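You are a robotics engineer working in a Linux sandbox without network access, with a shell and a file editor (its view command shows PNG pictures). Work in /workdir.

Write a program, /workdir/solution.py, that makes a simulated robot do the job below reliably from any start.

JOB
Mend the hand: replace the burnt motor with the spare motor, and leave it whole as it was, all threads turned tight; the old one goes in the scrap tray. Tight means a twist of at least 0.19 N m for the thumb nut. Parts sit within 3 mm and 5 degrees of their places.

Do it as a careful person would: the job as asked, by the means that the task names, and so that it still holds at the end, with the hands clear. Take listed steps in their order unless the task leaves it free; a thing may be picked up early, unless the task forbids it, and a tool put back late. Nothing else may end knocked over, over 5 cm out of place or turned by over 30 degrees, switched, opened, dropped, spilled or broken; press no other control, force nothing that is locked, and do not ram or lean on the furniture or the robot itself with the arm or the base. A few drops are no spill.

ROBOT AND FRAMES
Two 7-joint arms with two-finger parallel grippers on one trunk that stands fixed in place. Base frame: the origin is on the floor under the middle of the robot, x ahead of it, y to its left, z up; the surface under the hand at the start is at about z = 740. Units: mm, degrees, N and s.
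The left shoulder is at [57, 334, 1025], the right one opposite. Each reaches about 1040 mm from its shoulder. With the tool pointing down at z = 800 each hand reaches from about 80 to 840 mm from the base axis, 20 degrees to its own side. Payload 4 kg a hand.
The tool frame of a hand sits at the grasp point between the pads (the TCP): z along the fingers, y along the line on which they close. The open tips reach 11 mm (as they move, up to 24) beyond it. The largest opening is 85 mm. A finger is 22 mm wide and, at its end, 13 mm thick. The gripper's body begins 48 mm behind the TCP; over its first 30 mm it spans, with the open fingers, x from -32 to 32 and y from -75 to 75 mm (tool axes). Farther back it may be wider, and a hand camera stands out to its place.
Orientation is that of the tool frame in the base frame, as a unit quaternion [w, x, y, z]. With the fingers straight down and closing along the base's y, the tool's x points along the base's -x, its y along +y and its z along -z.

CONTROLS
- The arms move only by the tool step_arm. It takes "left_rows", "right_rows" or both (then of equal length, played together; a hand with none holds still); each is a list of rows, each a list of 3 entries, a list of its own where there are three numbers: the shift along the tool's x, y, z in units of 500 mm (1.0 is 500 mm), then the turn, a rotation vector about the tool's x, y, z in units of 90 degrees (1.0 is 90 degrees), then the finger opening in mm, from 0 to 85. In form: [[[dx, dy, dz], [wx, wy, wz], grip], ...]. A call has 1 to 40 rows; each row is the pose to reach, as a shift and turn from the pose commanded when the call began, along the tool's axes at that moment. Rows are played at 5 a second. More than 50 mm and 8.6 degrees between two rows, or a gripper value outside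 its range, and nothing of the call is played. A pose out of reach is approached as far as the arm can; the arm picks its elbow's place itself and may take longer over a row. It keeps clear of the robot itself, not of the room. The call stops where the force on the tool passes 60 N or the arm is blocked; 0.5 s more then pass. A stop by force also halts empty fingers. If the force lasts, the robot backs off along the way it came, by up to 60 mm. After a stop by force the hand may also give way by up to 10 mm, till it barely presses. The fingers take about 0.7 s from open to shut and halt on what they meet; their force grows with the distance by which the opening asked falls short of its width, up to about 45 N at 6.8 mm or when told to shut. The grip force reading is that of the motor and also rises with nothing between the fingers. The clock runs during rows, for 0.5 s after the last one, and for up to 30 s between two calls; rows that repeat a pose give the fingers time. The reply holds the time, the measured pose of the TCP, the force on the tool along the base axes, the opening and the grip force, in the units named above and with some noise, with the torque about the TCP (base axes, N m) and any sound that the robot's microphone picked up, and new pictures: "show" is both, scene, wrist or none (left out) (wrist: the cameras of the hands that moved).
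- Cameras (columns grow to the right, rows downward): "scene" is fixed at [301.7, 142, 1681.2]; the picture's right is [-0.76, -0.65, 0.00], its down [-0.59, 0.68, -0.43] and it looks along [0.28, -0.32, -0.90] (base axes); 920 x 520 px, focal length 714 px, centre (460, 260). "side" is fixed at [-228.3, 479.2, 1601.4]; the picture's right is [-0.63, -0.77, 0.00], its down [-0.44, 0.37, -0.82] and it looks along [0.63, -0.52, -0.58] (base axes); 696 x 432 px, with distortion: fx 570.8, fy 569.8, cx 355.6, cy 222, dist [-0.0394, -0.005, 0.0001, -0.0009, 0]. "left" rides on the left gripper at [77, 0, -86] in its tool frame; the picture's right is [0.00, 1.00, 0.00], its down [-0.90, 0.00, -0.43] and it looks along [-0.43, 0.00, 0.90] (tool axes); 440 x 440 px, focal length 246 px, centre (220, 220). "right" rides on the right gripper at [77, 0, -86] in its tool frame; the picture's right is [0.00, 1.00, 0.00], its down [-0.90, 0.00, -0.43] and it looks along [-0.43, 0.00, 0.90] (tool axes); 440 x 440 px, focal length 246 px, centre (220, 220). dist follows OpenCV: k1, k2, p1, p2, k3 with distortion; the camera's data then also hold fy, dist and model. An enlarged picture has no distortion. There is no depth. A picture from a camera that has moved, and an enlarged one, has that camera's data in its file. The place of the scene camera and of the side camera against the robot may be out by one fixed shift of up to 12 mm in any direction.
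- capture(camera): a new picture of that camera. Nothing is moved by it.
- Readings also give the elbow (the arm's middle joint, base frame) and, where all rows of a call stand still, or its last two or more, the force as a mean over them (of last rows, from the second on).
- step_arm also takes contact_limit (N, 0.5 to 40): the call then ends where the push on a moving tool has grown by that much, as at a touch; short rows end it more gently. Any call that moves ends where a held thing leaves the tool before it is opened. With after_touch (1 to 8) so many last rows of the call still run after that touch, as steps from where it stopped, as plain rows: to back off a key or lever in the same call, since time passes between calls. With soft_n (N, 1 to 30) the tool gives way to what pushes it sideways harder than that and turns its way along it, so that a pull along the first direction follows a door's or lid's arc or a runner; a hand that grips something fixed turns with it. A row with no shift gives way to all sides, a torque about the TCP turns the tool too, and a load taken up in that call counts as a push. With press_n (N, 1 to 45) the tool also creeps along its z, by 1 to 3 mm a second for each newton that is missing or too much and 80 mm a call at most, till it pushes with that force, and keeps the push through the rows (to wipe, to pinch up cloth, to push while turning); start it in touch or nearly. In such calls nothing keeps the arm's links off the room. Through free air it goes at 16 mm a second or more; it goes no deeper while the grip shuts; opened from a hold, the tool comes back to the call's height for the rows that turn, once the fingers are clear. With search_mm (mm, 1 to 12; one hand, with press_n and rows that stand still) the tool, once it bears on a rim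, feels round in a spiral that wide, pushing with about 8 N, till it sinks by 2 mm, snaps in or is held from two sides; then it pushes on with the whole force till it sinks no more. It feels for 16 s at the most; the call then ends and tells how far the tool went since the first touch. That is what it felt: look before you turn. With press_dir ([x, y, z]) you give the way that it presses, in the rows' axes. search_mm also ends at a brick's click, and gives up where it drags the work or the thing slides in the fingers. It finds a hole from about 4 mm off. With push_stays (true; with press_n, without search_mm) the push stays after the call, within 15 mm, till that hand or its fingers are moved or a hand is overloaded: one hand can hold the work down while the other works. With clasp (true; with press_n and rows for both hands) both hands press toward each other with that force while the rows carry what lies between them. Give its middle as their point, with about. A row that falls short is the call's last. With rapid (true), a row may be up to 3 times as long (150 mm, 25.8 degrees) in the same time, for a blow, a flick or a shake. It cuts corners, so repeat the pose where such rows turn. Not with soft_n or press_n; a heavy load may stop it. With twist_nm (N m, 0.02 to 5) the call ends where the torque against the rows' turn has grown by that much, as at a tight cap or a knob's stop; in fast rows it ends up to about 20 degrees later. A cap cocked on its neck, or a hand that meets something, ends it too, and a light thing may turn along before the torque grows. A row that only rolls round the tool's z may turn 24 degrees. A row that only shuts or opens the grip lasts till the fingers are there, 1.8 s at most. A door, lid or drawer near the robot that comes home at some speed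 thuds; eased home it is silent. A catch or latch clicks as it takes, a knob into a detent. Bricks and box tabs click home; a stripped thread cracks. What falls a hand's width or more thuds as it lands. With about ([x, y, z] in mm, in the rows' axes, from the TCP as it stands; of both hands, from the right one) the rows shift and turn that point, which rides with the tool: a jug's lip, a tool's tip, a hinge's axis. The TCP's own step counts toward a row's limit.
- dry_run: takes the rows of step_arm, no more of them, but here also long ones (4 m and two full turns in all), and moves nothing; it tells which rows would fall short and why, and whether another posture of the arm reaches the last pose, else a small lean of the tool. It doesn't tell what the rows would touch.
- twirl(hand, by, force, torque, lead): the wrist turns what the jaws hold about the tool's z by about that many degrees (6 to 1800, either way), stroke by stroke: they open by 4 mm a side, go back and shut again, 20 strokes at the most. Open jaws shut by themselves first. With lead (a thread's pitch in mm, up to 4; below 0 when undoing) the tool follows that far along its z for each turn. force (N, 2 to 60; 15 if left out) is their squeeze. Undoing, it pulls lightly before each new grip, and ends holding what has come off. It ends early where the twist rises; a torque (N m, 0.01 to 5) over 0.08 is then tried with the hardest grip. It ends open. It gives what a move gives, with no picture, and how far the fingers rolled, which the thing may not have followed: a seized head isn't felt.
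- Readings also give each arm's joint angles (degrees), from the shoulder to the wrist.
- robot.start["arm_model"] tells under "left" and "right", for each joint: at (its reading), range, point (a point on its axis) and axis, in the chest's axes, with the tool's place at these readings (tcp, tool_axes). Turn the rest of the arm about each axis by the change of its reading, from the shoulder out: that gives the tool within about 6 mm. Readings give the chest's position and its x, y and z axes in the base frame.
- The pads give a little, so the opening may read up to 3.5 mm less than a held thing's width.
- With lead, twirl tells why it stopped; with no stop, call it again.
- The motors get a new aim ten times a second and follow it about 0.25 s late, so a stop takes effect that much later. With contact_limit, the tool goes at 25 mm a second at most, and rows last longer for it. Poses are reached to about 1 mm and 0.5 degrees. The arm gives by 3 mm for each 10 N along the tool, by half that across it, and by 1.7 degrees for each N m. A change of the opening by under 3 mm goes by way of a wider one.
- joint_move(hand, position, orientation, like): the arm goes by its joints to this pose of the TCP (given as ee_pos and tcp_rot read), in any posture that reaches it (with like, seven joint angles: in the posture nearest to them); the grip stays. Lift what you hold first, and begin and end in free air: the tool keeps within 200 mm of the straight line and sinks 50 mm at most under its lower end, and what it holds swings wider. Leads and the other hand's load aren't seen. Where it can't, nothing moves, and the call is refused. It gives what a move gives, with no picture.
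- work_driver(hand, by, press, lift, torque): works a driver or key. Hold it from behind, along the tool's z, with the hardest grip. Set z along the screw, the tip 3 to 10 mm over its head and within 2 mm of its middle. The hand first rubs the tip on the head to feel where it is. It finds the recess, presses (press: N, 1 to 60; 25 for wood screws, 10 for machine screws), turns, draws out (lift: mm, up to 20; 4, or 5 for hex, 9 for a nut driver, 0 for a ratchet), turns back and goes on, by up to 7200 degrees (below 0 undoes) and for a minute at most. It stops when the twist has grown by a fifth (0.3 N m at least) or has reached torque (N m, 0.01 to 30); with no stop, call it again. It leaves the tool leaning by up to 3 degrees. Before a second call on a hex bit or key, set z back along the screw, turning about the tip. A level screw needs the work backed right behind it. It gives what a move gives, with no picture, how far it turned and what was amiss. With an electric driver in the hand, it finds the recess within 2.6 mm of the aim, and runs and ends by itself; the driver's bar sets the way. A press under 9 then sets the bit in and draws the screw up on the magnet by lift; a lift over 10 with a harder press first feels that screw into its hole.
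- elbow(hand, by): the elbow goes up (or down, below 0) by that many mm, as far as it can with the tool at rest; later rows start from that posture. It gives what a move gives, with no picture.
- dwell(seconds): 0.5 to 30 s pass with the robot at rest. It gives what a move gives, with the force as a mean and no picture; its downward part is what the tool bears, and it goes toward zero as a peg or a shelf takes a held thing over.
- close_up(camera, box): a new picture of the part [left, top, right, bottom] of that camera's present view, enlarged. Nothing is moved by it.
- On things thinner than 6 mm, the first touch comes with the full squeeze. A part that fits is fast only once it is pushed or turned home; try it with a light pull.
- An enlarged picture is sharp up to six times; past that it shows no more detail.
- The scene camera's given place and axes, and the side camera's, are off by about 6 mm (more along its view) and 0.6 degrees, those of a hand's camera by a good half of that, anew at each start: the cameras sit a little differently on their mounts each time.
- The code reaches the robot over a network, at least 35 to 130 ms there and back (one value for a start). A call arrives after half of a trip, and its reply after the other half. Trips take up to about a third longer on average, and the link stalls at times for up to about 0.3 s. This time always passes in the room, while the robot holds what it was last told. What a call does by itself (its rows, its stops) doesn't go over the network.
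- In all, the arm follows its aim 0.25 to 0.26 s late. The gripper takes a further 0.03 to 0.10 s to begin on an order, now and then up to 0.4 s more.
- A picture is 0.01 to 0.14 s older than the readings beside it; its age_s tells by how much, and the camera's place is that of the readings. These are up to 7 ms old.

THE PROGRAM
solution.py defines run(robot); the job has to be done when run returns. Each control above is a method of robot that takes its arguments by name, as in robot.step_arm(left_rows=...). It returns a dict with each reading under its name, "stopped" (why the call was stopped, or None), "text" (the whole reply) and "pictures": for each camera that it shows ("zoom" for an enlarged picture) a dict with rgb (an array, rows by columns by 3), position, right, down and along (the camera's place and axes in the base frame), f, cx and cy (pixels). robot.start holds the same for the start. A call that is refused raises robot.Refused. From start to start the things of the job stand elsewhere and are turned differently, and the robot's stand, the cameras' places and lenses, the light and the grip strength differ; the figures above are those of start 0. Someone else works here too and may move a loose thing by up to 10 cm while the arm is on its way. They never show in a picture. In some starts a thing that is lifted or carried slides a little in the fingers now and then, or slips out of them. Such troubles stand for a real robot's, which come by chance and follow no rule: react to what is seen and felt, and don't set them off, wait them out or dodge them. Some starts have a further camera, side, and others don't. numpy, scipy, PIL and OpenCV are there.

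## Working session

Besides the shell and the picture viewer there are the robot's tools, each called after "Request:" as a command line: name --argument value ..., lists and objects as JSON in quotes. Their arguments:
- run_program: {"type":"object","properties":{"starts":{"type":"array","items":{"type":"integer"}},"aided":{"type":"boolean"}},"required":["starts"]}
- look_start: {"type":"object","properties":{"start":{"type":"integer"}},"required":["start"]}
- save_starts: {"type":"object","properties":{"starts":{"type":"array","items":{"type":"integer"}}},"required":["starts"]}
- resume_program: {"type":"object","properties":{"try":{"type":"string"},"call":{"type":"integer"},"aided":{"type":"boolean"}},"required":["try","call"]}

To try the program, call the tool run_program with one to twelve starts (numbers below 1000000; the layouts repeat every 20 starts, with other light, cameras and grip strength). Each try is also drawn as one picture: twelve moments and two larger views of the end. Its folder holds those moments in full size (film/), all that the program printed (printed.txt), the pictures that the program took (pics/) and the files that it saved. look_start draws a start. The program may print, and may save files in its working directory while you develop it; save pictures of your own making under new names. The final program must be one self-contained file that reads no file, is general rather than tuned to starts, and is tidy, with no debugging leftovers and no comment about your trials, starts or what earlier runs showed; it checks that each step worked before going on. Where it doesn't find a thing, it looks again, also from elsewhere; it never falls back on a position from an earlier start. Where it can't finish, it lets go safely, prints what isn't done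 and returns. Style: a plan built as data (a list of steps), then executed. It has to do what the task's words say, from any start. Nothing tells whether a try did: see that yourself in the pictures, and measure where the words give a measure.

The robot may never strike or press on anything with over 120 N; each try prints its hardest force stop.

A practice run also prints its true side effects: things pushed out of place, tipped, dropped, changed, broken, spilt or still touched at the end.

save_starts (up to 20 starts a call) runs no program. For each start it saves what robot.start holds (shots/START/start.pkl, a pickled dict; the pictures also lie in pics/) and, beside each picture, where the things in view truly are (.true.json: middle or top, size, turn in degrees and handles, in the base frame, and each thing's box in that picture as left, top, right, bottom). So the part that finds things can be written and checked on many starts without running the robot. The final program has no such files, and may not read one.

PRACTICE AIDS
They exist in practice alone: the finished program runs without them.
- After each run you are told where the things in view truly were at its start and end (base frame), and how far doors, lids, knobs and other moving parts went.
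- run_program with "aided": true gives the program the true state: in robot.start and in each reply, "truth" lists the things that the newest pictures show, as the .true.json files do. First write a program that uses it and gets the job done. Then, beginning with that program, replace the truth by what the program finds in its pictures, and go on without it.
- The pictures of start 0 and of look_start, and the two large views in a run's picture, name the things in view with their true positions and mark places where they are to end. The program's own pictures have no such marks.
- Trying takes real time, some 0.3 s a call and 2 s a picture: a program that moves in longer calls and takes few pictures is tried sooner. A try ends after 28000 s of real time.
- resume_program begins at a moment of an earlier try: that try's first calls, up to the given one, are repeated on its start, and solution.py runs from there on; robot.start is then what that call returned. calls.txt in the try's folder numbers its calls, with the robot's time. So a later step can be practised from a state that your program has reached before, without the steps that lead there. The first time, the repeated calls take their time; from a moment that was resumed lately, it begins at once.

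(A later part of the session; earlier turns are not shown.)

```bash
cd /workdir/runs && for r in 019_*; do echo == $r; grep -E "^(DROP|FOUND|RESULT|>>> trouble|Traceback)" $r/log.txt | cut -c1-170; done
```

```text
== 019_start20
DROP [-4.0, -60.0, 96.0]
FOUND gear False GEAR [-4.0, -60.0, 96.0] 0.2 False truth ([2.0, 24.0, 79.0], 0) call 183
>>> trouble (recover gear): the gear is nowhere to be seen
FOUND gear False GEAR [-4.0, -60.0, 96.0] 0.2 False truth ([2.0, 24.0, 79.0], 0) call 195
>>> trouble (recover gear): the gear is nowhere to be seen
FOUND gear False GEAR [-4.0, -60.0, 96.0] 0.2 False truth ([2.0, 24.0, 79.0], 0) call 207
>>> trouble (recover gear): the gear is nowhere to be seen
RESULT gear False
== 019_start24
DROP [-0.0, -4.0, 110.0]
FOUND guard True GUARD [-1.0, -1.0, 87.0] 0.0 False truth ([-0.0, 0.0, 99.0], 0) call 158
RESULT guard True
DROP [28.0, 8.0, 110.0]
FOUND guard True GUARD [18.0, 7.0, 91.0] 15.5 True truth ([15.0, 7.0, 105.0], 21) call 187
RESULT guard True
DROP [-2.0, -3.0, 110.0]
FOUND guard True GUARD [-7.0, -25.0, 85.0] 1.3 True truth ([-7.0, -25.0, 99.0], 0) call 226
RESULT guard True
DROP [-8.0, 22.0, 111.0]
FOUND guard True GUARD [-23.0, 151.0, 0.0] 0.0 False truth ([-23.0, 150.0, 12.0], 0) call 265
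RESULT guard True
== 019_start25
DROP [8.0, -32.0, 110.0]
FOUND guard True GUARD [7.0, -87.0, -0.0] 0.0 False truth ([8.0, -87.0, 16.0], 6) call 159
>>> trouble (recover guard): the guard can't be taken where it is
FOUND guard True GUARD [7.0, -87.0, -0.0] 0.0 False truth ([8.0, -87.0, 16.0], 6) call 166
>>> trouble (recover guard): the guard can't be taken where it is
FOUND guard True GUARD [7.0, -87.0, -0.0] 0.0 False truth ([8.0, -87.0, 16.0], 6) call 173
>>> trouble (recover guard): the guard can't be taken where it is
RESULT guard False
== 019_start26
DROP [4.0, -1.0, 96.0]
FOUND gear True orange2 [-1.0, -1.0, 29.0] 2.9 True truth ([2.0, -2.0, 56.0], 0) call 181
>>> trouble (recover gear): the gear can't be taken where it is
FOUND gear True GEAR [3.0, -5.0, 41.0] 17.2 True truth ([2.0, -2.0, 56.0], 0) call 189
>>> trouble (recover gear): the gear can't be taken where it is
FOUND gear True GEAR [2.0, 4.0, 36.0] 23.6 True truth ([2.0, -2.0, 56.0], 0) call 197
>>> trouble (recover gear): the gear can't be taken where it is
RESULT gear False
== 019_start27
DROP [-17.0, 6.0, 97.0]
FOUND spare motor True blue4 [-30.0, -119.0, -0.0] 0.0 False truth ([-27.0, -117.0, 10.0], 90) call 197
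RESULT spare motor True
DROP [-15.0, -26.0, 96.0]
FOUND spare motor True GOOD [-14.0, -26.0, 30.0] 2.2 True truth ([-12.0, -23.0, 75.0], 0) call 245
RESULT spare motor True
DROP [-11.0, -30.0, 96.0]
FOUND spare motor True GOOD [-10.0, -30.0, 51.0] 0.8 True truth ([-10.0, -30.0, 75.0], 0) call 294
RESULT spare motor True
DROP [-5.0, -16.0, 95.0]
FOUND spare motor True GOOD [-2.0, -6.0, 52.0] 1.7 True truth ([-2.0, -6.0, 75.0], 0) call 333
RESULT spare motor True
== 019_start30
DROP [1.0, -40.0, 96.0]
FOUND gear True GEAR [-69.0, -44.0, 8.0] 1.0 True truth ([-69.0, -43.0, 15.0], 0) call 181
>>> trouble (recover gear): the gear can't be taken where it is
FOUND gear True GEAR [-70.0, -44.0, 7.0] 1.2 True truth ([-69.0, -43.0, 15.0], 0) call 188
>>> trouble (recover gear): the gear can't be taken where it is
FOUND gear False GEAR [-70.0, -44.0, 7.0] 1.2 True truth ([-69.0, -43.0, 15.0], 0) call 202
>>> trouble (recover gear): the gear is nowhere to be seen
RESULT gear False
== 019_start33
DROP [3.0, -26.0, 96.0]
FOUND spare motor True blue4 [-12.0, -4.0, 43.0] 2.8 True truth ([-15.0, -5.0, 60.0], 90) call 200
>>> trouble (recover spare motor): the spare motor can't be taken where it is
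FOUND spare motor True blue4 [-13.0, -4.0, 43.0] 3.0 True truth ([-15.0, -5.0, 60.0], 90) call 208
>>> trouble (recover spare motor): the spare motor can't be taken where it is
FOUND spare motor True blue4 [-12.0, -3.0, 43.0] 4.7 True truth ([-15.0, -5.0, 60.0], 90) call 216
>>> trouble (recover spare motor): the spare motor can't be taken where it is
RESULT spare motor False
== 019_start35
DROP [-5.0, 7.0, 111.0]
FOUND guard True GUARD [-27.0, 146.0, -1.0] 0.0 False truth ([-27.0, 147.0, 12.0], 0) call 169
RESULT guard True
DROP [26.0, 7.0, 110.0]
FOUND guard True GUARD [18.0, 6.0, 89.0] 20.5 True truth ([15.0, 6.0, 105.0], 21) call 208
RESULT guard True
DROP [17.0, 1.0, 109.0]
FOUND guard True GUARD [1.0, -1.0, 87.0] 0.0 False truth ([14.0, 0.0, 110.0], 11) call 243
RESULT guard True
DROP [6.0, -45.0, 110.0]
FOUND guard True GUARD [-3.0, -87.0, 0.0] 0.0 False truth ([-2.0, -87.0, 17.0], 6) call 288
>>> trouble (recover guard): the guard can't be taken where it is
FOUND guard True GUARD [-3.0, -88.0, 0.0] 0.0 False truth ([-2.0, -87.0, 17.0], 6) call 295
>>> trouble (recover guard): the guard can't be taken where it is
FOUND guard True GUARD [-3.0, -87.0, 0.0] 0.0 False truth ([-2.0, -87.0, 17.0], 6) call 302
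>>> trouble (recover guard): the guard can't be taken where it is
RESULT guard False
```

```bash
cd /workdir/dev; ls; cat mk.sh; wc -l src/*; cat src/1_geometry.py src/2_vision.py
```

```text
base.py
ctx.sh
ed.py
fits.py
mk.sh
mont.py
prog.py
src
src_bak1
t10.py
t11.py
t2.py
t3.py
t4.py
t5.py
t6.py
t7.py
t8.py
t9.py
t_cal.py
t_col.py
t_cov.py
tail.py
v.py
vis.py
#!/bin/bash
# mk.sh [last] [try step] : builds prog.py (clean) and a development solution.py
cd /workdir/dev; cat src/[0-9]_*.py > prog.py
python3 - "$@" <<'P'
import sys,pickle,zlib,base64,os
a=sys.argv[1:]; last=int(a[0]) if a else 99; res=None
if len(a)>2:
    st=pickle.load(open(f'/workdir/runs/{a[1]}/dev.pkl','rb'))['states'][int(a[2])]; res=base64.b64encode(zlib.compress(pickle.dumps(st))).decode(); print('resume at call',st['n'])
x=open(os.environ['X']).read() if os.environ.get('X') else ''
open('/workdir/solution.py','w').write(open('prog.py').read()+open('tail.py').read()+f'LAST={last}\nRESUME={res!r}\n'+x)
P
  134 src/1_geometry.py
  180 src/2_vision.py
  247 src/3_things.py
  139 src/4_arm.py
  462 src/5_bench.py
  339 src/6_steps.py
 1501 total
"""Mend the robot hand: swap its burnt motor for the spare and close it up again.

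Units are mm, degrees, N and N m. The frame of every part has its origin in the middle of the
part's underside, with z up and x along its length.
"""
import contextlib
import functools
import itertools
from dataclasses import dataclass, replace
from typing import Callable

import cv2
import numpy as np
from scipy.optimize import least_squares, minimize
from scipy.spatial import ConvexHull
from scipy.spatial.transform import Rotation

UP = np.array([0.0, 0.0, 1.0])


class Trouble(Exception):
    """An action did not have the effect that it should have had."""


# ------------------------------------------------------------------------------------ geometry

def turn(vector):
    return Rotation.from_rotvec(vector, degrees=True).as_matrix()


def rotvec(matrix):
    return Rotation.from_matrix(matrix).as_rotvec(degrees=True)


def spin(angle):
    return turn([0, 0, angle])


def wrap(angle, period=360.0):
    return (angle + period / 2) % period - period / 2


def norm(vector):
    return np.linalg.norm(vector, axis=-1)


def unit(vector):
    return vector / np.maximum(norm(vector), 1e-9)[..., None]


def bearing(vector):
    return np.degrees(np.arctan2(vector[1], vector[0]))


def swing(start, end):
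    """The shortest rotation vector that takes one direction to another."""
    axis = np.cross(start, end)
    return unit(axis) * np.degrees(np.arctan2(norm(axis), start @ end))


def down(yaw, pitch=0.0):
    """The tool pointing down; at yaw 0 its camera is on the robot's side."""
    return spin(yaw) @ np.diag([-1.0, 1.0, -1.0]) @ turn([0, pitch, 0])


class Pose:
    """A rigid frame with origin p and axes R."""

    def __init__(self, p=(0, 0, 0), R=None):
        self.p = np.array(p, float)
        self.R = np.eye(3) if R is None else R

    def __matmul__(self, other):
        return Pose(self.at(other.p), self.R @ other.R)

    def at(self, points):
        return np.asarray(points, float) @ self.R.T + self.p

    def local(self, points):
        return (np.asarray(points, float) - self.p) @ self.R

    def inverse(self):
        return Pose(-self.R.T @ self.p, self.R.T)

    def nudged(self, change):
        """Moved by a shift and a rotation vector in its own axes."""
        return self @ Pose(change[:3], turn(change[3:]))

    def spun(self, angle):
        return Pose(self.p, self.R @ spin(angle))

    def raised(self, height):
        return Pose(self.p + UP * height, self.R)

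    @property
    def yaw(self):
        return bearing(self.R[:, 0])

    @property
    def lean(self):
        """The angle between its z and the vertical, whichever way z points."""
        return np.degrees(np.arccos(min(1.0, abs(self.R[2, 2]))))


def box(xs, ys, zs):
    return np.array(list(itertools.product(xs, ys, zs)), float)


def drum(radius, *heights):
    angles = np.radians(np.arange(0, 360, 22.5))
    return np.array([[radius * np.cos(a), radius * np.sin(a), z] for z in heights for a in angles])


def skin(corners, spacing):
    """Points all over the faces of an axis-parallel box."""
    low, high = corners.min(0), corners.max(0)
    points = box(*[np.linspace(a, b, int((b - a) / spacing) + 2) for a, b in zip(low, high)])
    return points[np.any((points == low) | (points == high), axis=1)]


class Solid:
    """A convex obstacle."""

    def __init__(self, corners):
        self.faces = np.unique(ConvexHull(corners).equations.round(4), axis=0)

    def gaps(self, points):
        return np.max(points @ self.faces[:, :3].T + self.faces[:, 3], axis=-1)


def clearance(points, solids):
    return min((solid.gaps(points).min() for solid in solids), default=np.inf)


# -------------------------------------------------------------------------------------- vision

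# Ranges of hue, saturation and brightness, against the grey of the surroundings.
COLOURS = {
    "brass": [((31, 62), (0.38, 1), (0.25, 9)), ((39, 80), (0.14, 1), (1.3, 9))],
    "orange": [((8, 30), (0.5, 1), (0.25, 9))],
    "brown": [((5, 34), (0.3, 1), (0.12, 1.3))],
    "red": [((343, 368), (0.42, 1), (0.25, 9))],
    "blue": [((205, 245), (0.38, 1), (0.2, 9))],
    "cream": [((12, 55), (0.07, 0.22), (1.1, 9))],
    "black": [((0, 360), (0, 0.4), (0, 0.58))],
    "table": [((0, 360), (0, 0.07), (0.68, 1.32))],
}


def sample(image, pixels):
    """The image at any array of pixel positions; zero outside it."""
    flat = pixels.reshape(-1, 2).astype(np.float32)
    padded = np.vstack([flat, np.zeros((-len(flat) % 512, 2), np.float32)]).reshape(-1, 512, 2)
    values = cv2.remap(image, padded, None, cv2.INTER_LINEAR).reshape((-1,) + image.shape[2:])
    return values[:len(flat)].reshape(pixels.shape[:-1] + image.shape[2:])


class View:
    """A picture together with the camera that took it."""

    def __init__(self, picture, mount_error=np.zeros(6)):
        self.rgb = np.asarray(picture["rgb"], np.float32)
        self.size = np.array(self.rgb.shape[1::-1])
        self.focal = float(picture["f"])
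        self.centre = np.array([picture["cx"], picture["cy"]], float) - 0.5
        axes = np.column_stack([picture["right"], picture["down"], picture["along"]])
        self.stated = Pose(picture["position"], Rotation.from_matrix(axes).as_matrix())
        self.eye = self.stated.nudged(mount_error)
        self.gradients = {}
        smooth = cv2.GaussianBlur(self.rgb, (0, 0), 0.8)
        most, least = smooth.max(2), smooth.min(2)
        grey = smooth[(least > 60) & (most < 240) & (least > 0.67 * most)]
        self.balanced = smooth / (np.median(grey, axis=0) if len(grey) > 500 else np.float32(128))
        self.hsv = cv2.cvtColor(self.balanced, cv2.COLOR_RGB2HSV)

    def project(self, points):
        local = self.eye.local(points)
        return self.centre + self.focal * local[..., :2] / np.maximum(local[..., 2:], 1.0)

    def ground(self, pixel, height):
        """Where the ray through a pixel comes down to that height."""
        ray = self.eye.R @ np.append((pixel - self.centre) / self.focal, 1.0)
        return self.eye.p + ray * (height - self.eye.p[2]) / min(ray[2], -1e-3)

    def scale(self, point):
        """Pixels for each mm at that point."""
        return self.focal / max(self.eye.local(point)[2], 1.0)

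    def inside(self, pixels, margin=4):
        return np.all((pixels >= margin) & (pixels < self.size - margin), axis=-1)

    def mask(self, colour, faint=False):
        """Where the colour shows; with faint, also where glare or shadow has washed it out."""
        hue, s, v = np.moveaxis(self.hsv, 2, 0)
        ranges = COLOURS[colour]
        if faint:
            ranges = [(hues, (0.1, 1), (0, 9)) if saturations[0] else (hues, (0, 1), (0, 0.75))
                      for hues, saturations, _ in ranges]
        return np.any([((hue - h0) % 360 <= h1 - h0) & (s >= s0) & (s <= s1) & (v >= v0) & (v <= v1)
                       for (h0, h1), (s0, s1), (v0, v1) in ranges], axis=0).astype(np.uint8)

    def share(self, colour, points):
        """The share of these points that show the colour, however faintly."""
        glare = (self.rgb[..., :2].min(2) > 248) & (colour == "brass")
        return float(np.mean(sample(self.mask(colour, faint=True) | glare, self.project(points))))

    def blobs(self, colour, height):
        """Patches of a colour as (place at that height, area in mm^2, mask)."""
        count, labels, stats, middles = cv2.connectedComponentsWithStats(self.mask(colour))
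        found = []
        for k in range(1, count):
            if stats[k, cv2.CC_STAT_AREA] >= 12:
                place = self.ground(middles[k], height)
                area = stats[k, cv2.CC_STAT_AREA] / self.scale(place) ** 2
                found.append((place, area, labels == k))
        return found

    def gradient(self, blur):
        if blur not in self.gradients:
            image = cv2.GaussianBlur(np.log(self.rgb + 25), (0, 0), blur)
            self.gradients[blur] = [cv2.Sobel(image, cv2.CV_32F, 1 - k, k, scale=0.31 * blur)
                                    for k in (0, 1)]
        return self.gradients[blur]

    def contrast(self, pixels, normals, blur):
        """How strong an edge there is at these pixels, across these normals."""
        across, along = (sample(image, pixels) for image in self.gradient(blur))
        return np.sqrt(np.mean((across * normals[..., :1] + along * normals[..., 1:]) ** 2, -1))

    def outline(self, model, pose):
        """The model's edge points, with their pixels and their normals in the picture."""
        edges = model(pose.local(self.eye.p))
        pixels = self.project(pose.at(edges[:, :3]))
        tangents = unit(self.project(pose.at(edges[:, :3] + 0.1 * edges[:, 3:])) - pixels)
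        return edges[:, :3], pixels, tangents[:, ::-1] * [1, -1]


def fit_silhouette(view, weights, corners, guesses, step, rise=0):
    """Slide and spin a convex shape till it covers the most weight; with rise, also lift it."""
    weights = weights.astype(np.float32)
    steps = [step, step, 15.0] + [rise] * bool(rise)

    def moved(guess, x):
        nearer = unit(view.eye.p - guess.p) * x[3:].sum()
        return Pose(guess.p + [x[0], x[1], 0] + nearer, spin(x[2]) @ guess.R)

    def loss(x, guess):
        pixels = np.clip(view.project(moved(guess, x).at(corners)), -2000, 2000)
        cover = np.zeros(weights.shape, np.uint8)
        cv2.fillConvexPoly(cover, cv2.convexHull((pixels * 16).astype(np.int32)), 1, shift=4)
        return -cv2.mean(weights, cover)[0] * cv2.countNonZero(cover)

    start = np.zeros(len(steps))
    options = dict(initial_simplex=np.vstack([start, np.diag(steps)]), xatol=0.3, fatol=3, maxfev=150)
    fits = [(minimize(loss, start, args=(guess,), method="Nelder-Mead", options=options), guess)
            for guess in guesses]
    best, guess = min(fits, key=lambda fit: fit[0].fun)
    return moved(guess, best.x), -best.fun / max(1, np.sum(weights > 0))


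def slide_to_edges(view, model, pose, reach):
    """Shift a pose on its level to where its outline meets the most contrast."""
    scale = view.scale(pose.p)
    blur = max(1.0, round(0.6 * scale) / 2)
    steps = np.arange(-reach * scale, reach * scale + 1, 1.3 * blur)
    shifts = np.stack(np.meshgrid(steps, steps), -1).reshape(-1, 1, 2)
    points, pixels, normals = view.outline(model, pose)
    thin = slice(None, None, len(points) // 100 + 1)
    contrast = view.contrast(pixels[thin] + shifts, normals[thin], blur)
    scores = np.mean(contrast / (contrast + 0.15), axis=1)
    middle = pose.at(points.mean(0))
    place = view.ground(view.project(middle) + shifts[np.argmax(scores), 0], middle[2])
    return scores.max(), Pose(pose.p + place - middle, pose.R)


def fit_edges(view, model, pose, spread):
    """Fit a pose to the picture's edges; returns it with the share of the outline that agrees.

    spread tells how far each of the three shifts and three turns can be expected to be off.
    """
    spread = np.maximum(np.array(spread, float), 1e-3)
    scale, change = view.scale(pose.p), np.zeros(6)
    for reach in (1.2, 0.8, 0.5, 0.4):
        points, pixels, normals = view.outline(model, pose.nudged(change))
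        shown = view.inside(pixels)
        if shown.sum() < 12:
            return pose, 0.0
        points, pixels, normals = points[shown], pixels[shown], normals[shown]
        offsets = np.linspace(-1, 1, 25) * max(reach * scale, 2.0)
        profile = view.contrast(pixels[:, None] + offsets[:, None] * normals[:, None],
                                normals[:, None], 1.2)
        inner = profile[:, 1:-1]
        peaks = inner * (inner >= profile[:, :-2]) * (inner > profile[:, 2:])
        k = np.argmax(peaks * np.exp(-(offsets[1:-1] / offsets[-1]) ** 2), axis=1)
        rows = np.arange(len(k))
        before, peak, after = profile[rows, k], peaks[rows, k], profile[rows, k + 2]
        fine = np.clip((before - after) / np.minimum(2 * (before - 2 * peak + after), -1e-9), -1, 1)
        targets = pixels + (offsets[k + 1] + fine * (offsets[1] - offsets[0]))[:, None] * normals
        trust = (peak > 0.025) * peak / (peak + 0.1)

        def misses(x):
            return np.sum((view.project(pose.nudged(x).at(points)) - targets) * normals, 1) / scale

        for _ in range(3):
            miss = misses(change)
            slopes = np.column_stack([(misses(change + 1e-3 * e) - miss) / 1e-3 for e in np.eye(6)])
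            weights = trust / 0.09 / (1 + (miss / (0.4 * reach)) ** 2)
            change = change - np.linalg.solve(
                slopes.T @ (slopes * weights[:, None]) + np.diag(spread ** -2),
                slopes.T @ (weights * miss) + change / spread ** 2)
    agrees = np.abs(misses(change)) < max(0.25, 1.0 / scale)
    return pose.nudged(change), float(np.sum(agrees * np.minimum(2 * trust, 1)) / len(shown))
```

```bash
cd /workdir/dev; cat src/3_things.py src/4_arm.py
```

```text
# ---------------------------------------------------------------- what the things look like
# An edge model gives, for a camera at `eye`, points on the visible edges and their tangents.

def ring(radius, height, count, middle=(0, 0)):
    angles = np.arange(count) * 2 * np.pi / count
    c, s, zero = np.cos(angles), np.sin(angles), np.zeros(count)
    return np.column_stack([middle[0] + radius * c, middle[1] + radius * s, zero + height,
                            -s, c, zero])


def near_side(edges, eye):
    outward = edges[:, [4, 3]] * [1, -1]
    return edges[np.sum(outward * unit(eye - edges[:, :3])[:, :2], axis=1) > 0.25]


def line(start, end, count):
    start, end = np.array(start, float), np.array(end, float)
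    points = np.linspace(start, end, count + 2)[1:-1]
    return np.hstack([points, np.tile(unit(end - start), (count, 1))])


def rectangle(half_length, half_width, height, counts):
    a, b = half_length, half_width
    return np.vstack([line([-a, s * b, height], [a, s * b, height], counts[0]) for s in (1, -1)]
                     + [line([s * a, -b, height], [s * a, b, height], counts[1]) for s in (1, -1)])


def nut_edges(eye):
    return np.vstack([ring(11.3, 14, 60), ring(3.4, 14, 24), near_side(ring(11.4, 4, 60), eye)])


def inverted_nut_edges(eye):
    return np.vstack([ring(11.3, 10, 60), ring(7.7, 14, 40), ring(3.4, 14, 24),
                      near_side(ring(11.4, 0, 60), eye)])


def teeth(height):
    return np.vstack([line(spin(tooth + 7.8 * s) @ [11.0, 0, height],
                           spin(tooth + 2.3 * s) @ [13.1, 0, height], 2)
                      for tooth in range(0, 360, 20) for s in (1, -1)])


def gear_edges(eye):
    return np.vstack([ring(6.9, 12, 40), ring(3.3, 12, 24), teeth(8)])


def inverted_gear_edges(eye):
    return np.vstack([ring(3.3, 12, 24), teeth(12)])


def motor_edges(eye):
    edges = [rectangle(16.7, 8.9, 37.7, (20, 12)), ring(1.13, 38.3, 8, (-13, 5.5)),
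             ring(1.13, 38.3, 8, (-13, -5.5)), ring(1.8, 47, 10, (9, 0))]
    end = 16.7 * np.sign(eye[0])
    if abs(eye[0]) > 28:
        edges += [line([end, y, 18], [end, y, 38], 8) for y in (8.9, -8.9)]
        edges += [line([end, -8.9, 0.3], [end, 8.9, 0.3], 10)]
    return np.vstack(edges)


def guard_edges(eye):
    end = 18 * np.sign(eye[0])
    return np.vstack([rectangle(17.56, 6.7, 21.3, (16, 10)), rectangle(61, 42, 4, (20, 20)),
                      line([end, -6, 4], [end, 6, 4], 10),
                      ring(3.5, 4, 10, (49, 0)), ring(3.5, 4, 10, (-49, 0))])


def hull_edges(pieces):
    """An edge model of convex pieces: their outlines and the creases that face the camera."""
    edges, normals, solids = [], [], [Solid(piece) for piece in pieces]
    for piece in pieces:
        hull = ConvexHull(piece)
        for (face, k), other in np.ndenumerate(hull.neighbors):
            pair = hull.equations[[face, other], :3]
            if face < other and pair[0] @ pair[1] < 0.99:
                start, end = piece[np.delete(hull.simplices[face], k)]
                edges.append(line(start, end, int(norm(end - start) / 2) + 1))
                normals += [pair] * len(edges[-1])
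    edges, normals = np.vstack(edges), np.array(normals)
    crease = np.sum(normals[:, 0] * normals[:, 1], axis=1) < 0.5

    def model(eye):
        towards = unit(eye - edges[:, :3])
        facing = np.sum(np.sum(normals * towards[:, None], axis=2) > 0, axis=1)
        rays = edges[:, :3] + np.arange(1, 30, 2)[:, None, None] * towards
        hidden = np.any([solid.gaps(rays).min(0) < -0.1 for solid in solids], axis=0)
        return edges[((facing == 1) | (facing == 2) & crease) & ~hidden]

    return model


@dataclass(frozen=True)
class Kind:
    """One sort of loose part, in one of the postures in which it can rest."""
    colour: str
    edges: Callable
    body: np.ndarray        # corners of the coloured body
    bulk: tuple             # corners of the convex pieces that it is made of, the main one first
    marks: tuple            # (colour, points) by which it is recognised
    symmetry: float         # the turn after which it looks the same
    grips: tuple            # (tool yaw, width between the pads); the first two suit its seat
    grip_height: float      # of the point on its axis that the pads take
    grip_depth: float       # how far the finger tips go past that point
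    engagement: float       # how far it is lowered onto or into its seat
    righted: tuple = None   # if toppled: what a quarter turn makes of it, and that kind's frame

    @property
    def radius(self):
        return max(norm(piece[:, :2]).max() for piece in self.bulk)

    @property
    def height(self):
        return max(piece[:, 2].max() for piece in self.bulk)

    def points(self):
        """Points all over the boxes round its pieces."""
        return np.vstack([skin(piece, 10) for piece in self.bulk])


def motor_kind(colour):
    body, shaft = box((-17, 17), (-9, 9), (0, 38)), drum(2.5, 38, 47) + [9, 0, 0]
    marks = ((colour, box((0, 4, 9, 14), (-6.5, 6.5), (38,))), ("brass", drum(1, 44, 46) + [9, 0, 0]))
    return Kind(colour, motor_edges, body, (body, shaft), marks, 360,
                ((180, 18), (0, 18), (90, 34), (270, 34)), 30, 6, 16)


def toppled(kind, yaw=0):
    """The kind after a fall by a quarter turn, with what was its top towards +x."""
    R = turn([0, 90, 0]) @ spin(yaw)
    x, y, _ = R @ kind.bulk[0].mean(0)
    frame = Pose([-x, -y, -(np.vstack(kind.bulk) @ R[2]).min()], R)
    bulk = tuple(frame.at(piece) for piece in kind.bulk)
    middle, (length, width, _) = bulk[0].mean(0), np.ptp(np.vstack(bulk), axis=0)
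    marks = [(kind.colour, (bulk[0] + middle) / 2)]
    marks += [(colour, frame.at(points)) for colour, points in kind.marks[1:]]
    return Kind(kind.colour, hull_edges(bulk), frame.at(kind.body), bulk, tuple(marks), 360,
                ((180, width), (0, width), (90, length), (270, length)), middle[2] + 1, 6, 0, (kind, frame))


def disc_postures(kind, inverted_edges):
    edgewise = toppled(kind)
    return [kind, edgewise,
            replace(toppled(edgewise), edges=inverted_edges, symmetry=kind.symmetry, grips=kind.grips)]


NUT_PIECES = (drum(11.4, 4, 14), drum(7.7, 0, 4))
NUT = Kind("brass", nut_edges, np.vstack(NUT_PIECES), NUT_PIECES, (("brass", drum(7, 14)),), 0,
           tuple((yaw, 22.6) for yaw in range(0, 360, 30)), 9, 6, 12)
GEAR_PIECES = (drum(12.7, 0, 8), drum(6.9, 8, 12))
GEAR = Kind("orange", gear_edges, np.vstack(GEAR_PIECES), GEAR_PIECES, (("orange", drum(5, 12)),), 20,
            tuple((yaw, 24.5) for yaw in (180, 0, 60, 120, 240, 300)), 4.5, 3, 10)
HANDLE = box((-18, 18), (-7, 7), (4, 22))
GUARD = Kind("black", guard_edges, HANDLE, (HANDLE, box((-61, 61), (-42, 42), (0, 4))),
             (("black", box((-12, -4, 4, 12), (-3, 3), (22,))),), 180, ((180, 14), (0, 14)), 14, 7, 16)
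GOOD_MOTOR, BURNT_MOTOR = motor_kind("blue"), motor_kind("brown")
POSTURES = {kinds[0].colour: kinds for kinds in (
    disc_postures(NUT, inverted_nut_edges), disc_postures(GEAR, inverted_gear_edges), [GUARD],
    *([motor] + [toppled(motor, yaw) for yaw in (0, 90, 180, 270)] for motor in (GOOD_MOTOR, BURNT_MOTOR)))}

# The hand on its stand, from the table under the middle of its guard, x towards its fingers.
STUD_X, NUT_Z, GUARD_Z, GEAR_Z, MOTOR_Z, MOTOR_X, MOTOR_Y, SHAFT_X = 49, 91, 87, 72, 34, -7, 24, 9
HAND_PIECES = (
    box((-123, 62), (-55, 55), (0, 8)), box((-61, 59), (-42, 42), (0, 50)),
    box((39, 59), (-42, 42), (0, 87)), box((-61, -37), (-33, 33), (0, 87)),
    box((-118, -61), (-32, 32), (0, 72)), box((59, 167), (-42, 42), (0, 75)),
    box((-24, 22), (40, 96), (0, 62)), drum(13, 0, 83) + [26, 24, 0], drum(13, 0, 83) + [26, -24, 0],
    box((46, 52), (-3, 3), (0, 103)), box((-52, -46), (-3, 3), (0, 103)))
THREAD_PITCH, THREAD_LENGTH = 1.0, 6.0
TRAY = box((-60, 60), (-45, 45), (0, 26))
TRAY_PIECES = [box((-60, 60), (-45, 45), (0, 4))] + [wall for s in (1, -1) for wall in (
    box((-60, 60), (41 * s, 45 * s), (0, 26)), box((56 * s, 60 * s), (-45, 45), (0, 26)))]
CARD_FACE = np.vstack([box((-210, 210), (-96,), (0,)), box((-210, 210), (0,), (265,))])
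CARD = np.vstack([CARD_FACE, box((-210, 210), (96,), (0,))])


def match(view, kind, guesses, reach, spread):
    """The best fit of a part near the guessed poses, or None if the picture doesn't show it."""
    slid = sorted((slide_to_edges(view, kind.edges, guess, reach) for guess in guesses),
                  key=lambda result: -result[0])
    fits = [fit_edges(view, kind.edges, pose, spread) for _, pose in slid[:3]]
    fits = [(pose, agreement) for pose, agreement in fits if agreement > 0.38
            and all(view.share(colour, pose.at(points)) > 0.4 for colour, points in kind.marks)]
    return max(fits, key=lambda fit: fit[1])[0] if fits else None


def recognise(view, colour, mask, level, perched):
    """(kind, pose) for each posture in which a part could give this patch, the likeliest first.

    The part rests on that level or, if perched, somewhere near it and perhaps askew.
    """
    pixel, fits = np.argwhere(mask).mean(0)[::-1], []
    tilts = [(0, 0, 0)] + [(18, 0, 0), (-18, 0, 0), (0, 18, 0), (0, -18, 0)] * perched
    for kind in POSTURES[colour]:
        middle = Pose(kind.body.mean(0))
        x, y, _ = view.ground(pixel, level + middle.p[2])
        guesses = [Pose([x, y, level], spin(a)) for a in ((0, 60, 120) if kind.symmetry > 90 else (0,))]
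        pose, _ = fit_silhouette(view, 1.6 * mask - 0.6, kind.body, guesses, 4, 30 * perched)
        spins = {0: (0,), 20: range(0, 20, 4)}.get(
            kind.symmetry, [a + b for a in range(0, kind.symmetry, 180) for b in (-6, -3, 0, 3, 6)])
        guesses = [pose.spun(a) @ middle.nudged((0, 0, 0) + tilt) @ middle.inverse()
                   for a in spins for tilt in tilts]
        pose = match(view, kind, guesses, 4, leeway(kind, perched))
        if pose:
            pose, agreement = fit_edges(view, kind.edges, pose, leeway(kind, perched))
            edges = len(view.outline(kind.edges, pose)[0])
            fits.append(((agreement - 0.35) * np.sqrt(edges), kind, pose))
    return [(kind, pose) for _, kind, pose in sorted(fits, key=lambda fit: -fit[0])]


def leeway(kind, perched):
    """How far a resting part's three shifts and three turns may be from what is expected."""
    return ((3, 3, 6, 5, 5) if perched else (3, 3, 0.3, 0, 0)) + (5 * bool(kind.symmetry),)


def nut_pair(view, table):
    """The undersides of two nuts that have the guard's handle between them, or None."""
    nuts = [place for place, area, _ in view.blobs("brass", table + NUT_Z + 11) if 200 < area < 900]
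    for a, b in itertools.combinations(nuts, 2):
        handle = (a + b) / 2 + np.outer(np.linspace(-0.12, 0.12, 7), b - a) + 4 * UP
        if abs(norm(b - a) - 2 * STUD_X) < 10 and view.share("black", handle) > 0.6:
            return np.array([a, b]) - 11 * UP
    return None


def find_card(view, table):
    """The pose of the instruction card and its area in the picture, or (None, 0)."""
    cream = cv2.morphologyEx(view.mask("cream"), cv2.MORPH_OPEN, np.ones((3, 3), np.uint8))
    if cream.sum() < 1200:
        return None, 0
    place = view.ground(np.median(np.argwhere(cream), axis=0)[::-1], table + 100)
    facing = bearing(place - view.eye.p) - 90
    guesses = [Pose([place[0], place[1], table], spin(facing + a)).nudged([along, 60, 0, 0, 0, 0])
               for a in (-60, -30, 0, 30, 60) for along in (-100, 100)]
    weights = cream.astype(float) - bare_table(view)
    pose, cover = fit_silhouette(view, weights, CARD_FACE, guesses, 40)
    return (pose, int(cream.sum())) if cover > 0.5 else (None, 0)


def bare_table(view):
    """The mask of the large smooth patches that have the table's colour."""
    across, along = view.gradient(2.0)
    rough = np.hypot(across.mean(2), along.mean(2)) > 0.035
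    smooth = cv2.erode(view.mask("table") * ~rough, np.ones((3, 3), np.uint8))
    _, labels, stats, _ = cv2.connectedComponentsWithStats(smooth, connectivity=4)
    return smooth * (stats[labels, cv2.CC_STAT_AREA] > 2500)


# ------------------------------------------------------------------------------------- the arm

TIP = 24                # the nearly shut finger tips reach this far beyond the TCP
WRIST = 310             # from the TCP back to the wrist
REACH = 722             # from the shoulder to the wrist
TRUNK = 240             # the wrist stays this far from the robot's axis
ROLL_RANGE = 165        # of the wrist, either way
GRIPPER_BODY = np.vstack([
    skin(box((-38, 38), (-75, 75), (-85, -48)), 12), skin(box((38, 105), (-26, 26), (-112, -65)), 12),
    skin(box((-75, 105), (-50, 50), (-200, -100)), 20), skin(box((-50, 50), (-50, 50), (-360, -200)), 30)])


@functools.lru_cache
def gripper_points(opening):
    """Points all over the hand, in its tool frame."""
    half, tip = opening / 2, np.interp(opening, (28, 45, 85), (TIP, 22, 11))
    finger = np.vstack([skin(box((-11, 11), (half, half + 13), (tip - 38, tip)), 5),
                        skin(box((-20, 20), (half, half + 33), (-48, tip - 37)), 7)])
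    return np.vstack([finger, finger * [1, -1, 1], GRIPPER_BODY])


def route(start, goal, step, roll=None):
    """Poses from start to goal, in rows that the arm accepts; roll picks the way round."""
    tip = swing(start.R[:, 2], goal.R[:, 2])
    if roll is None:
        roll = rotvec((turn(tip) @ start.R).T @ goal.R)[2]
    count = int(np.ceil(max(1, norm(goal.p - start.p) / step, np.hypot(norm(tip), roll) / 8)))
    return [Pose(start.p + (goal.p - start.p) * t, turn(tip * t) @ start.R @ spin(roll * t))
            for t in np.arange(1, count + 1) / count]


class Arm:
    """One arm with its camera. `pose` is where it is, `aim` where it was told to be."""

    def __init__(self, robot, side):
        self.robot, self.side = robot, side
        model = robot.start["arm_model"][side]
        self.sense = np.sign(np.dot(model["axis"][6], model["tool_axes"][2]))
        chest = Pose(robot.start["chest position"], np.array(robot.start["chest axes"]).T)
        self.shoulder = chest.at(model["point"][1])
        self.read(robot.start)
        self.grip = min(85.0, self.width)
        self.take_pose_as_aim()
        self.camera = View(robot.start["pictures"][side])
        self.mount = self.pose.inverse() @ self.camera.stated
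        self.mount_error = np.zeros(6)
        self.barred = []        # places that the wrist has failed to reach

    def read(self, reply):
        w, x, y, z = reply[self.side + "_tcp_rot"]
        self.pose = Pose(reply[self.side + "_ee_pos"], Rotation.from_quat([x, y, z, w]).as_matrix())
        self.width = reply[self.side + "_width"]
        joint = self.sense * reply[self.side + "_joint angles"][6]
        self.wrist = joint + wrap(self.wrist_at(self.pose) - joint)
        self.force = np.array(reply[self.side + "_contact_force"])
        self.torque = np.array(reply[self.side + "_torque"])
        self.stopped = reply["stopped"]

    def take_pose_as_aim(self):
        self.aim, self.readings = self.pose, 1

    def reaches(self, pose):
        wrist = pose.at([0, 0, -WRIST])
        return (270 < norm(wrist - self.shoulder) < REACH and norm(wrist[:2]) > TRUNK
                and all(norm((wrist - other)[:2]) > 50 or pose.lean < 5 for other in self.barred))

    def wrist_at(self, pose):
        """The last joint's angle at a pose, with the elbow straight up."""
        upright = turn(swing(pose.R[:, 2], -UP)) @ pose.R
        return wrap(bearing(pose.at([0, 0, -WRIST]) - self.shoulder) - bearing(upright[:, 0]))

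    def roll_to(self, pose):
        """The roll that takes the tool to a pose without winding the wrist past its range."""
        roll = rotvec((turn(swing(self.aim.R[:, 2], pose.R[:, 2])) @ self.aim.R).T @ pose.R)[2]
        return roll + 360 * round((self.wrist_at(pose) - self.wrist - roll) / 360)

    def send(self, rows, end, options):
        start = self.aim
        self.read(self.robot.step_arm(**{self.side + "_rows": rows}, **options))
        self.grip = rows[-1][2]
        miss, twist = self.pose.p - end.p, rotvec(self.pose.R @ end.R.T)
        if self.stopped or "press_n" in options or norm(miss) > 6 or norm(twist) > 2:
            self.take_pose_as_aim()
        elif norm(end.p - start.p) > 5 and norm(self.force) < 2.5:
            # Rows count from an aim that is never reported: the mean of the readings tracks it.
            self.readings = min(self.readings + 1, 6)
            self.aim = Pose(end.p + miss / self.readings, turn(twist / self.readings) @ end.R)
        else:
            self.aim = end

    def play(self, poses, grip=None, **options):
        """Go through the poses; returns whether it got through them without a stop."""
        grip = self.grip if grip is None else grip
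        while poses:
            steps = [self.aim.inverse() @ pose for pose in poses[:40]]
            steps = list(itertools.takewhile(lambda s: norm(rotvec(s.R)) < 170, steps)) or steps[:1]
            rows = [[list(s.p / 500), list(rotvec(s.R) / 90), grip] for s in steps]
            self.send(rows, poses[len(steps) - 1], options)
            if self.stopped:
                return False
            poses = poses[len(steps):]
        return True

    def move(self, goal, grip=None, step=40, **options):
        return self.play(route(self.aim, goal, step), grip, **options)

    def jaws(self, opening):
        self.play([self.aim], opening)

    def roll(self, angle, advance=0.0, step=23.0, **options):
        """Turn about the tool's z while advancing along it; returns how far it turned."""
        count, before = int(np.ceil(abs(angle) / step)), self.wrist
        rows = [[[0, 0, advance * t / 500], [0, 0, angle * t / 90], self.grip]
                for t in np.arange(1, count + 1) / count]
        self.send(rows, self.aim @ Pose(UP * advance, spin(angle)), options)
        return self.wrist - before

    def twist(self, count):
        """The clockwise twist that the tool keeps up on what it holds, as a mean of readings."""
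        readings = [self.torque[2]]
        for _ in range(count - 1):
            self.read(self.robot.dwell(seconds=0.5))
            readings.append(self.torque[2])
        return np.mean(readings)

    def picture(self):
        return View(self.robot.capture(camera=self.side)["pictures"][self.side], self.mount_error)

    def close_up(self, point, radius):
        """An enlarged picture of what lies within that radius of a point."""
        self.camera.eye = (self.pose @ self.mount).nudged(self.mount_error)
        size = self.camera.size
        half = np.clip(radius * self.camera.scale(point), size.min() / 12 + 1, size.min() / 2 - 1)
        middle = np.clip(self.camera.project(point), half, size - half)
        corners = [int(v) for v in np.concatenate([middle - int(half), middle + int(half)])]
        reply = self.robot.close_up(camera=self.side, box=corners)
        return View(reply["pictures"]["zoom"], self.mount_error)
```

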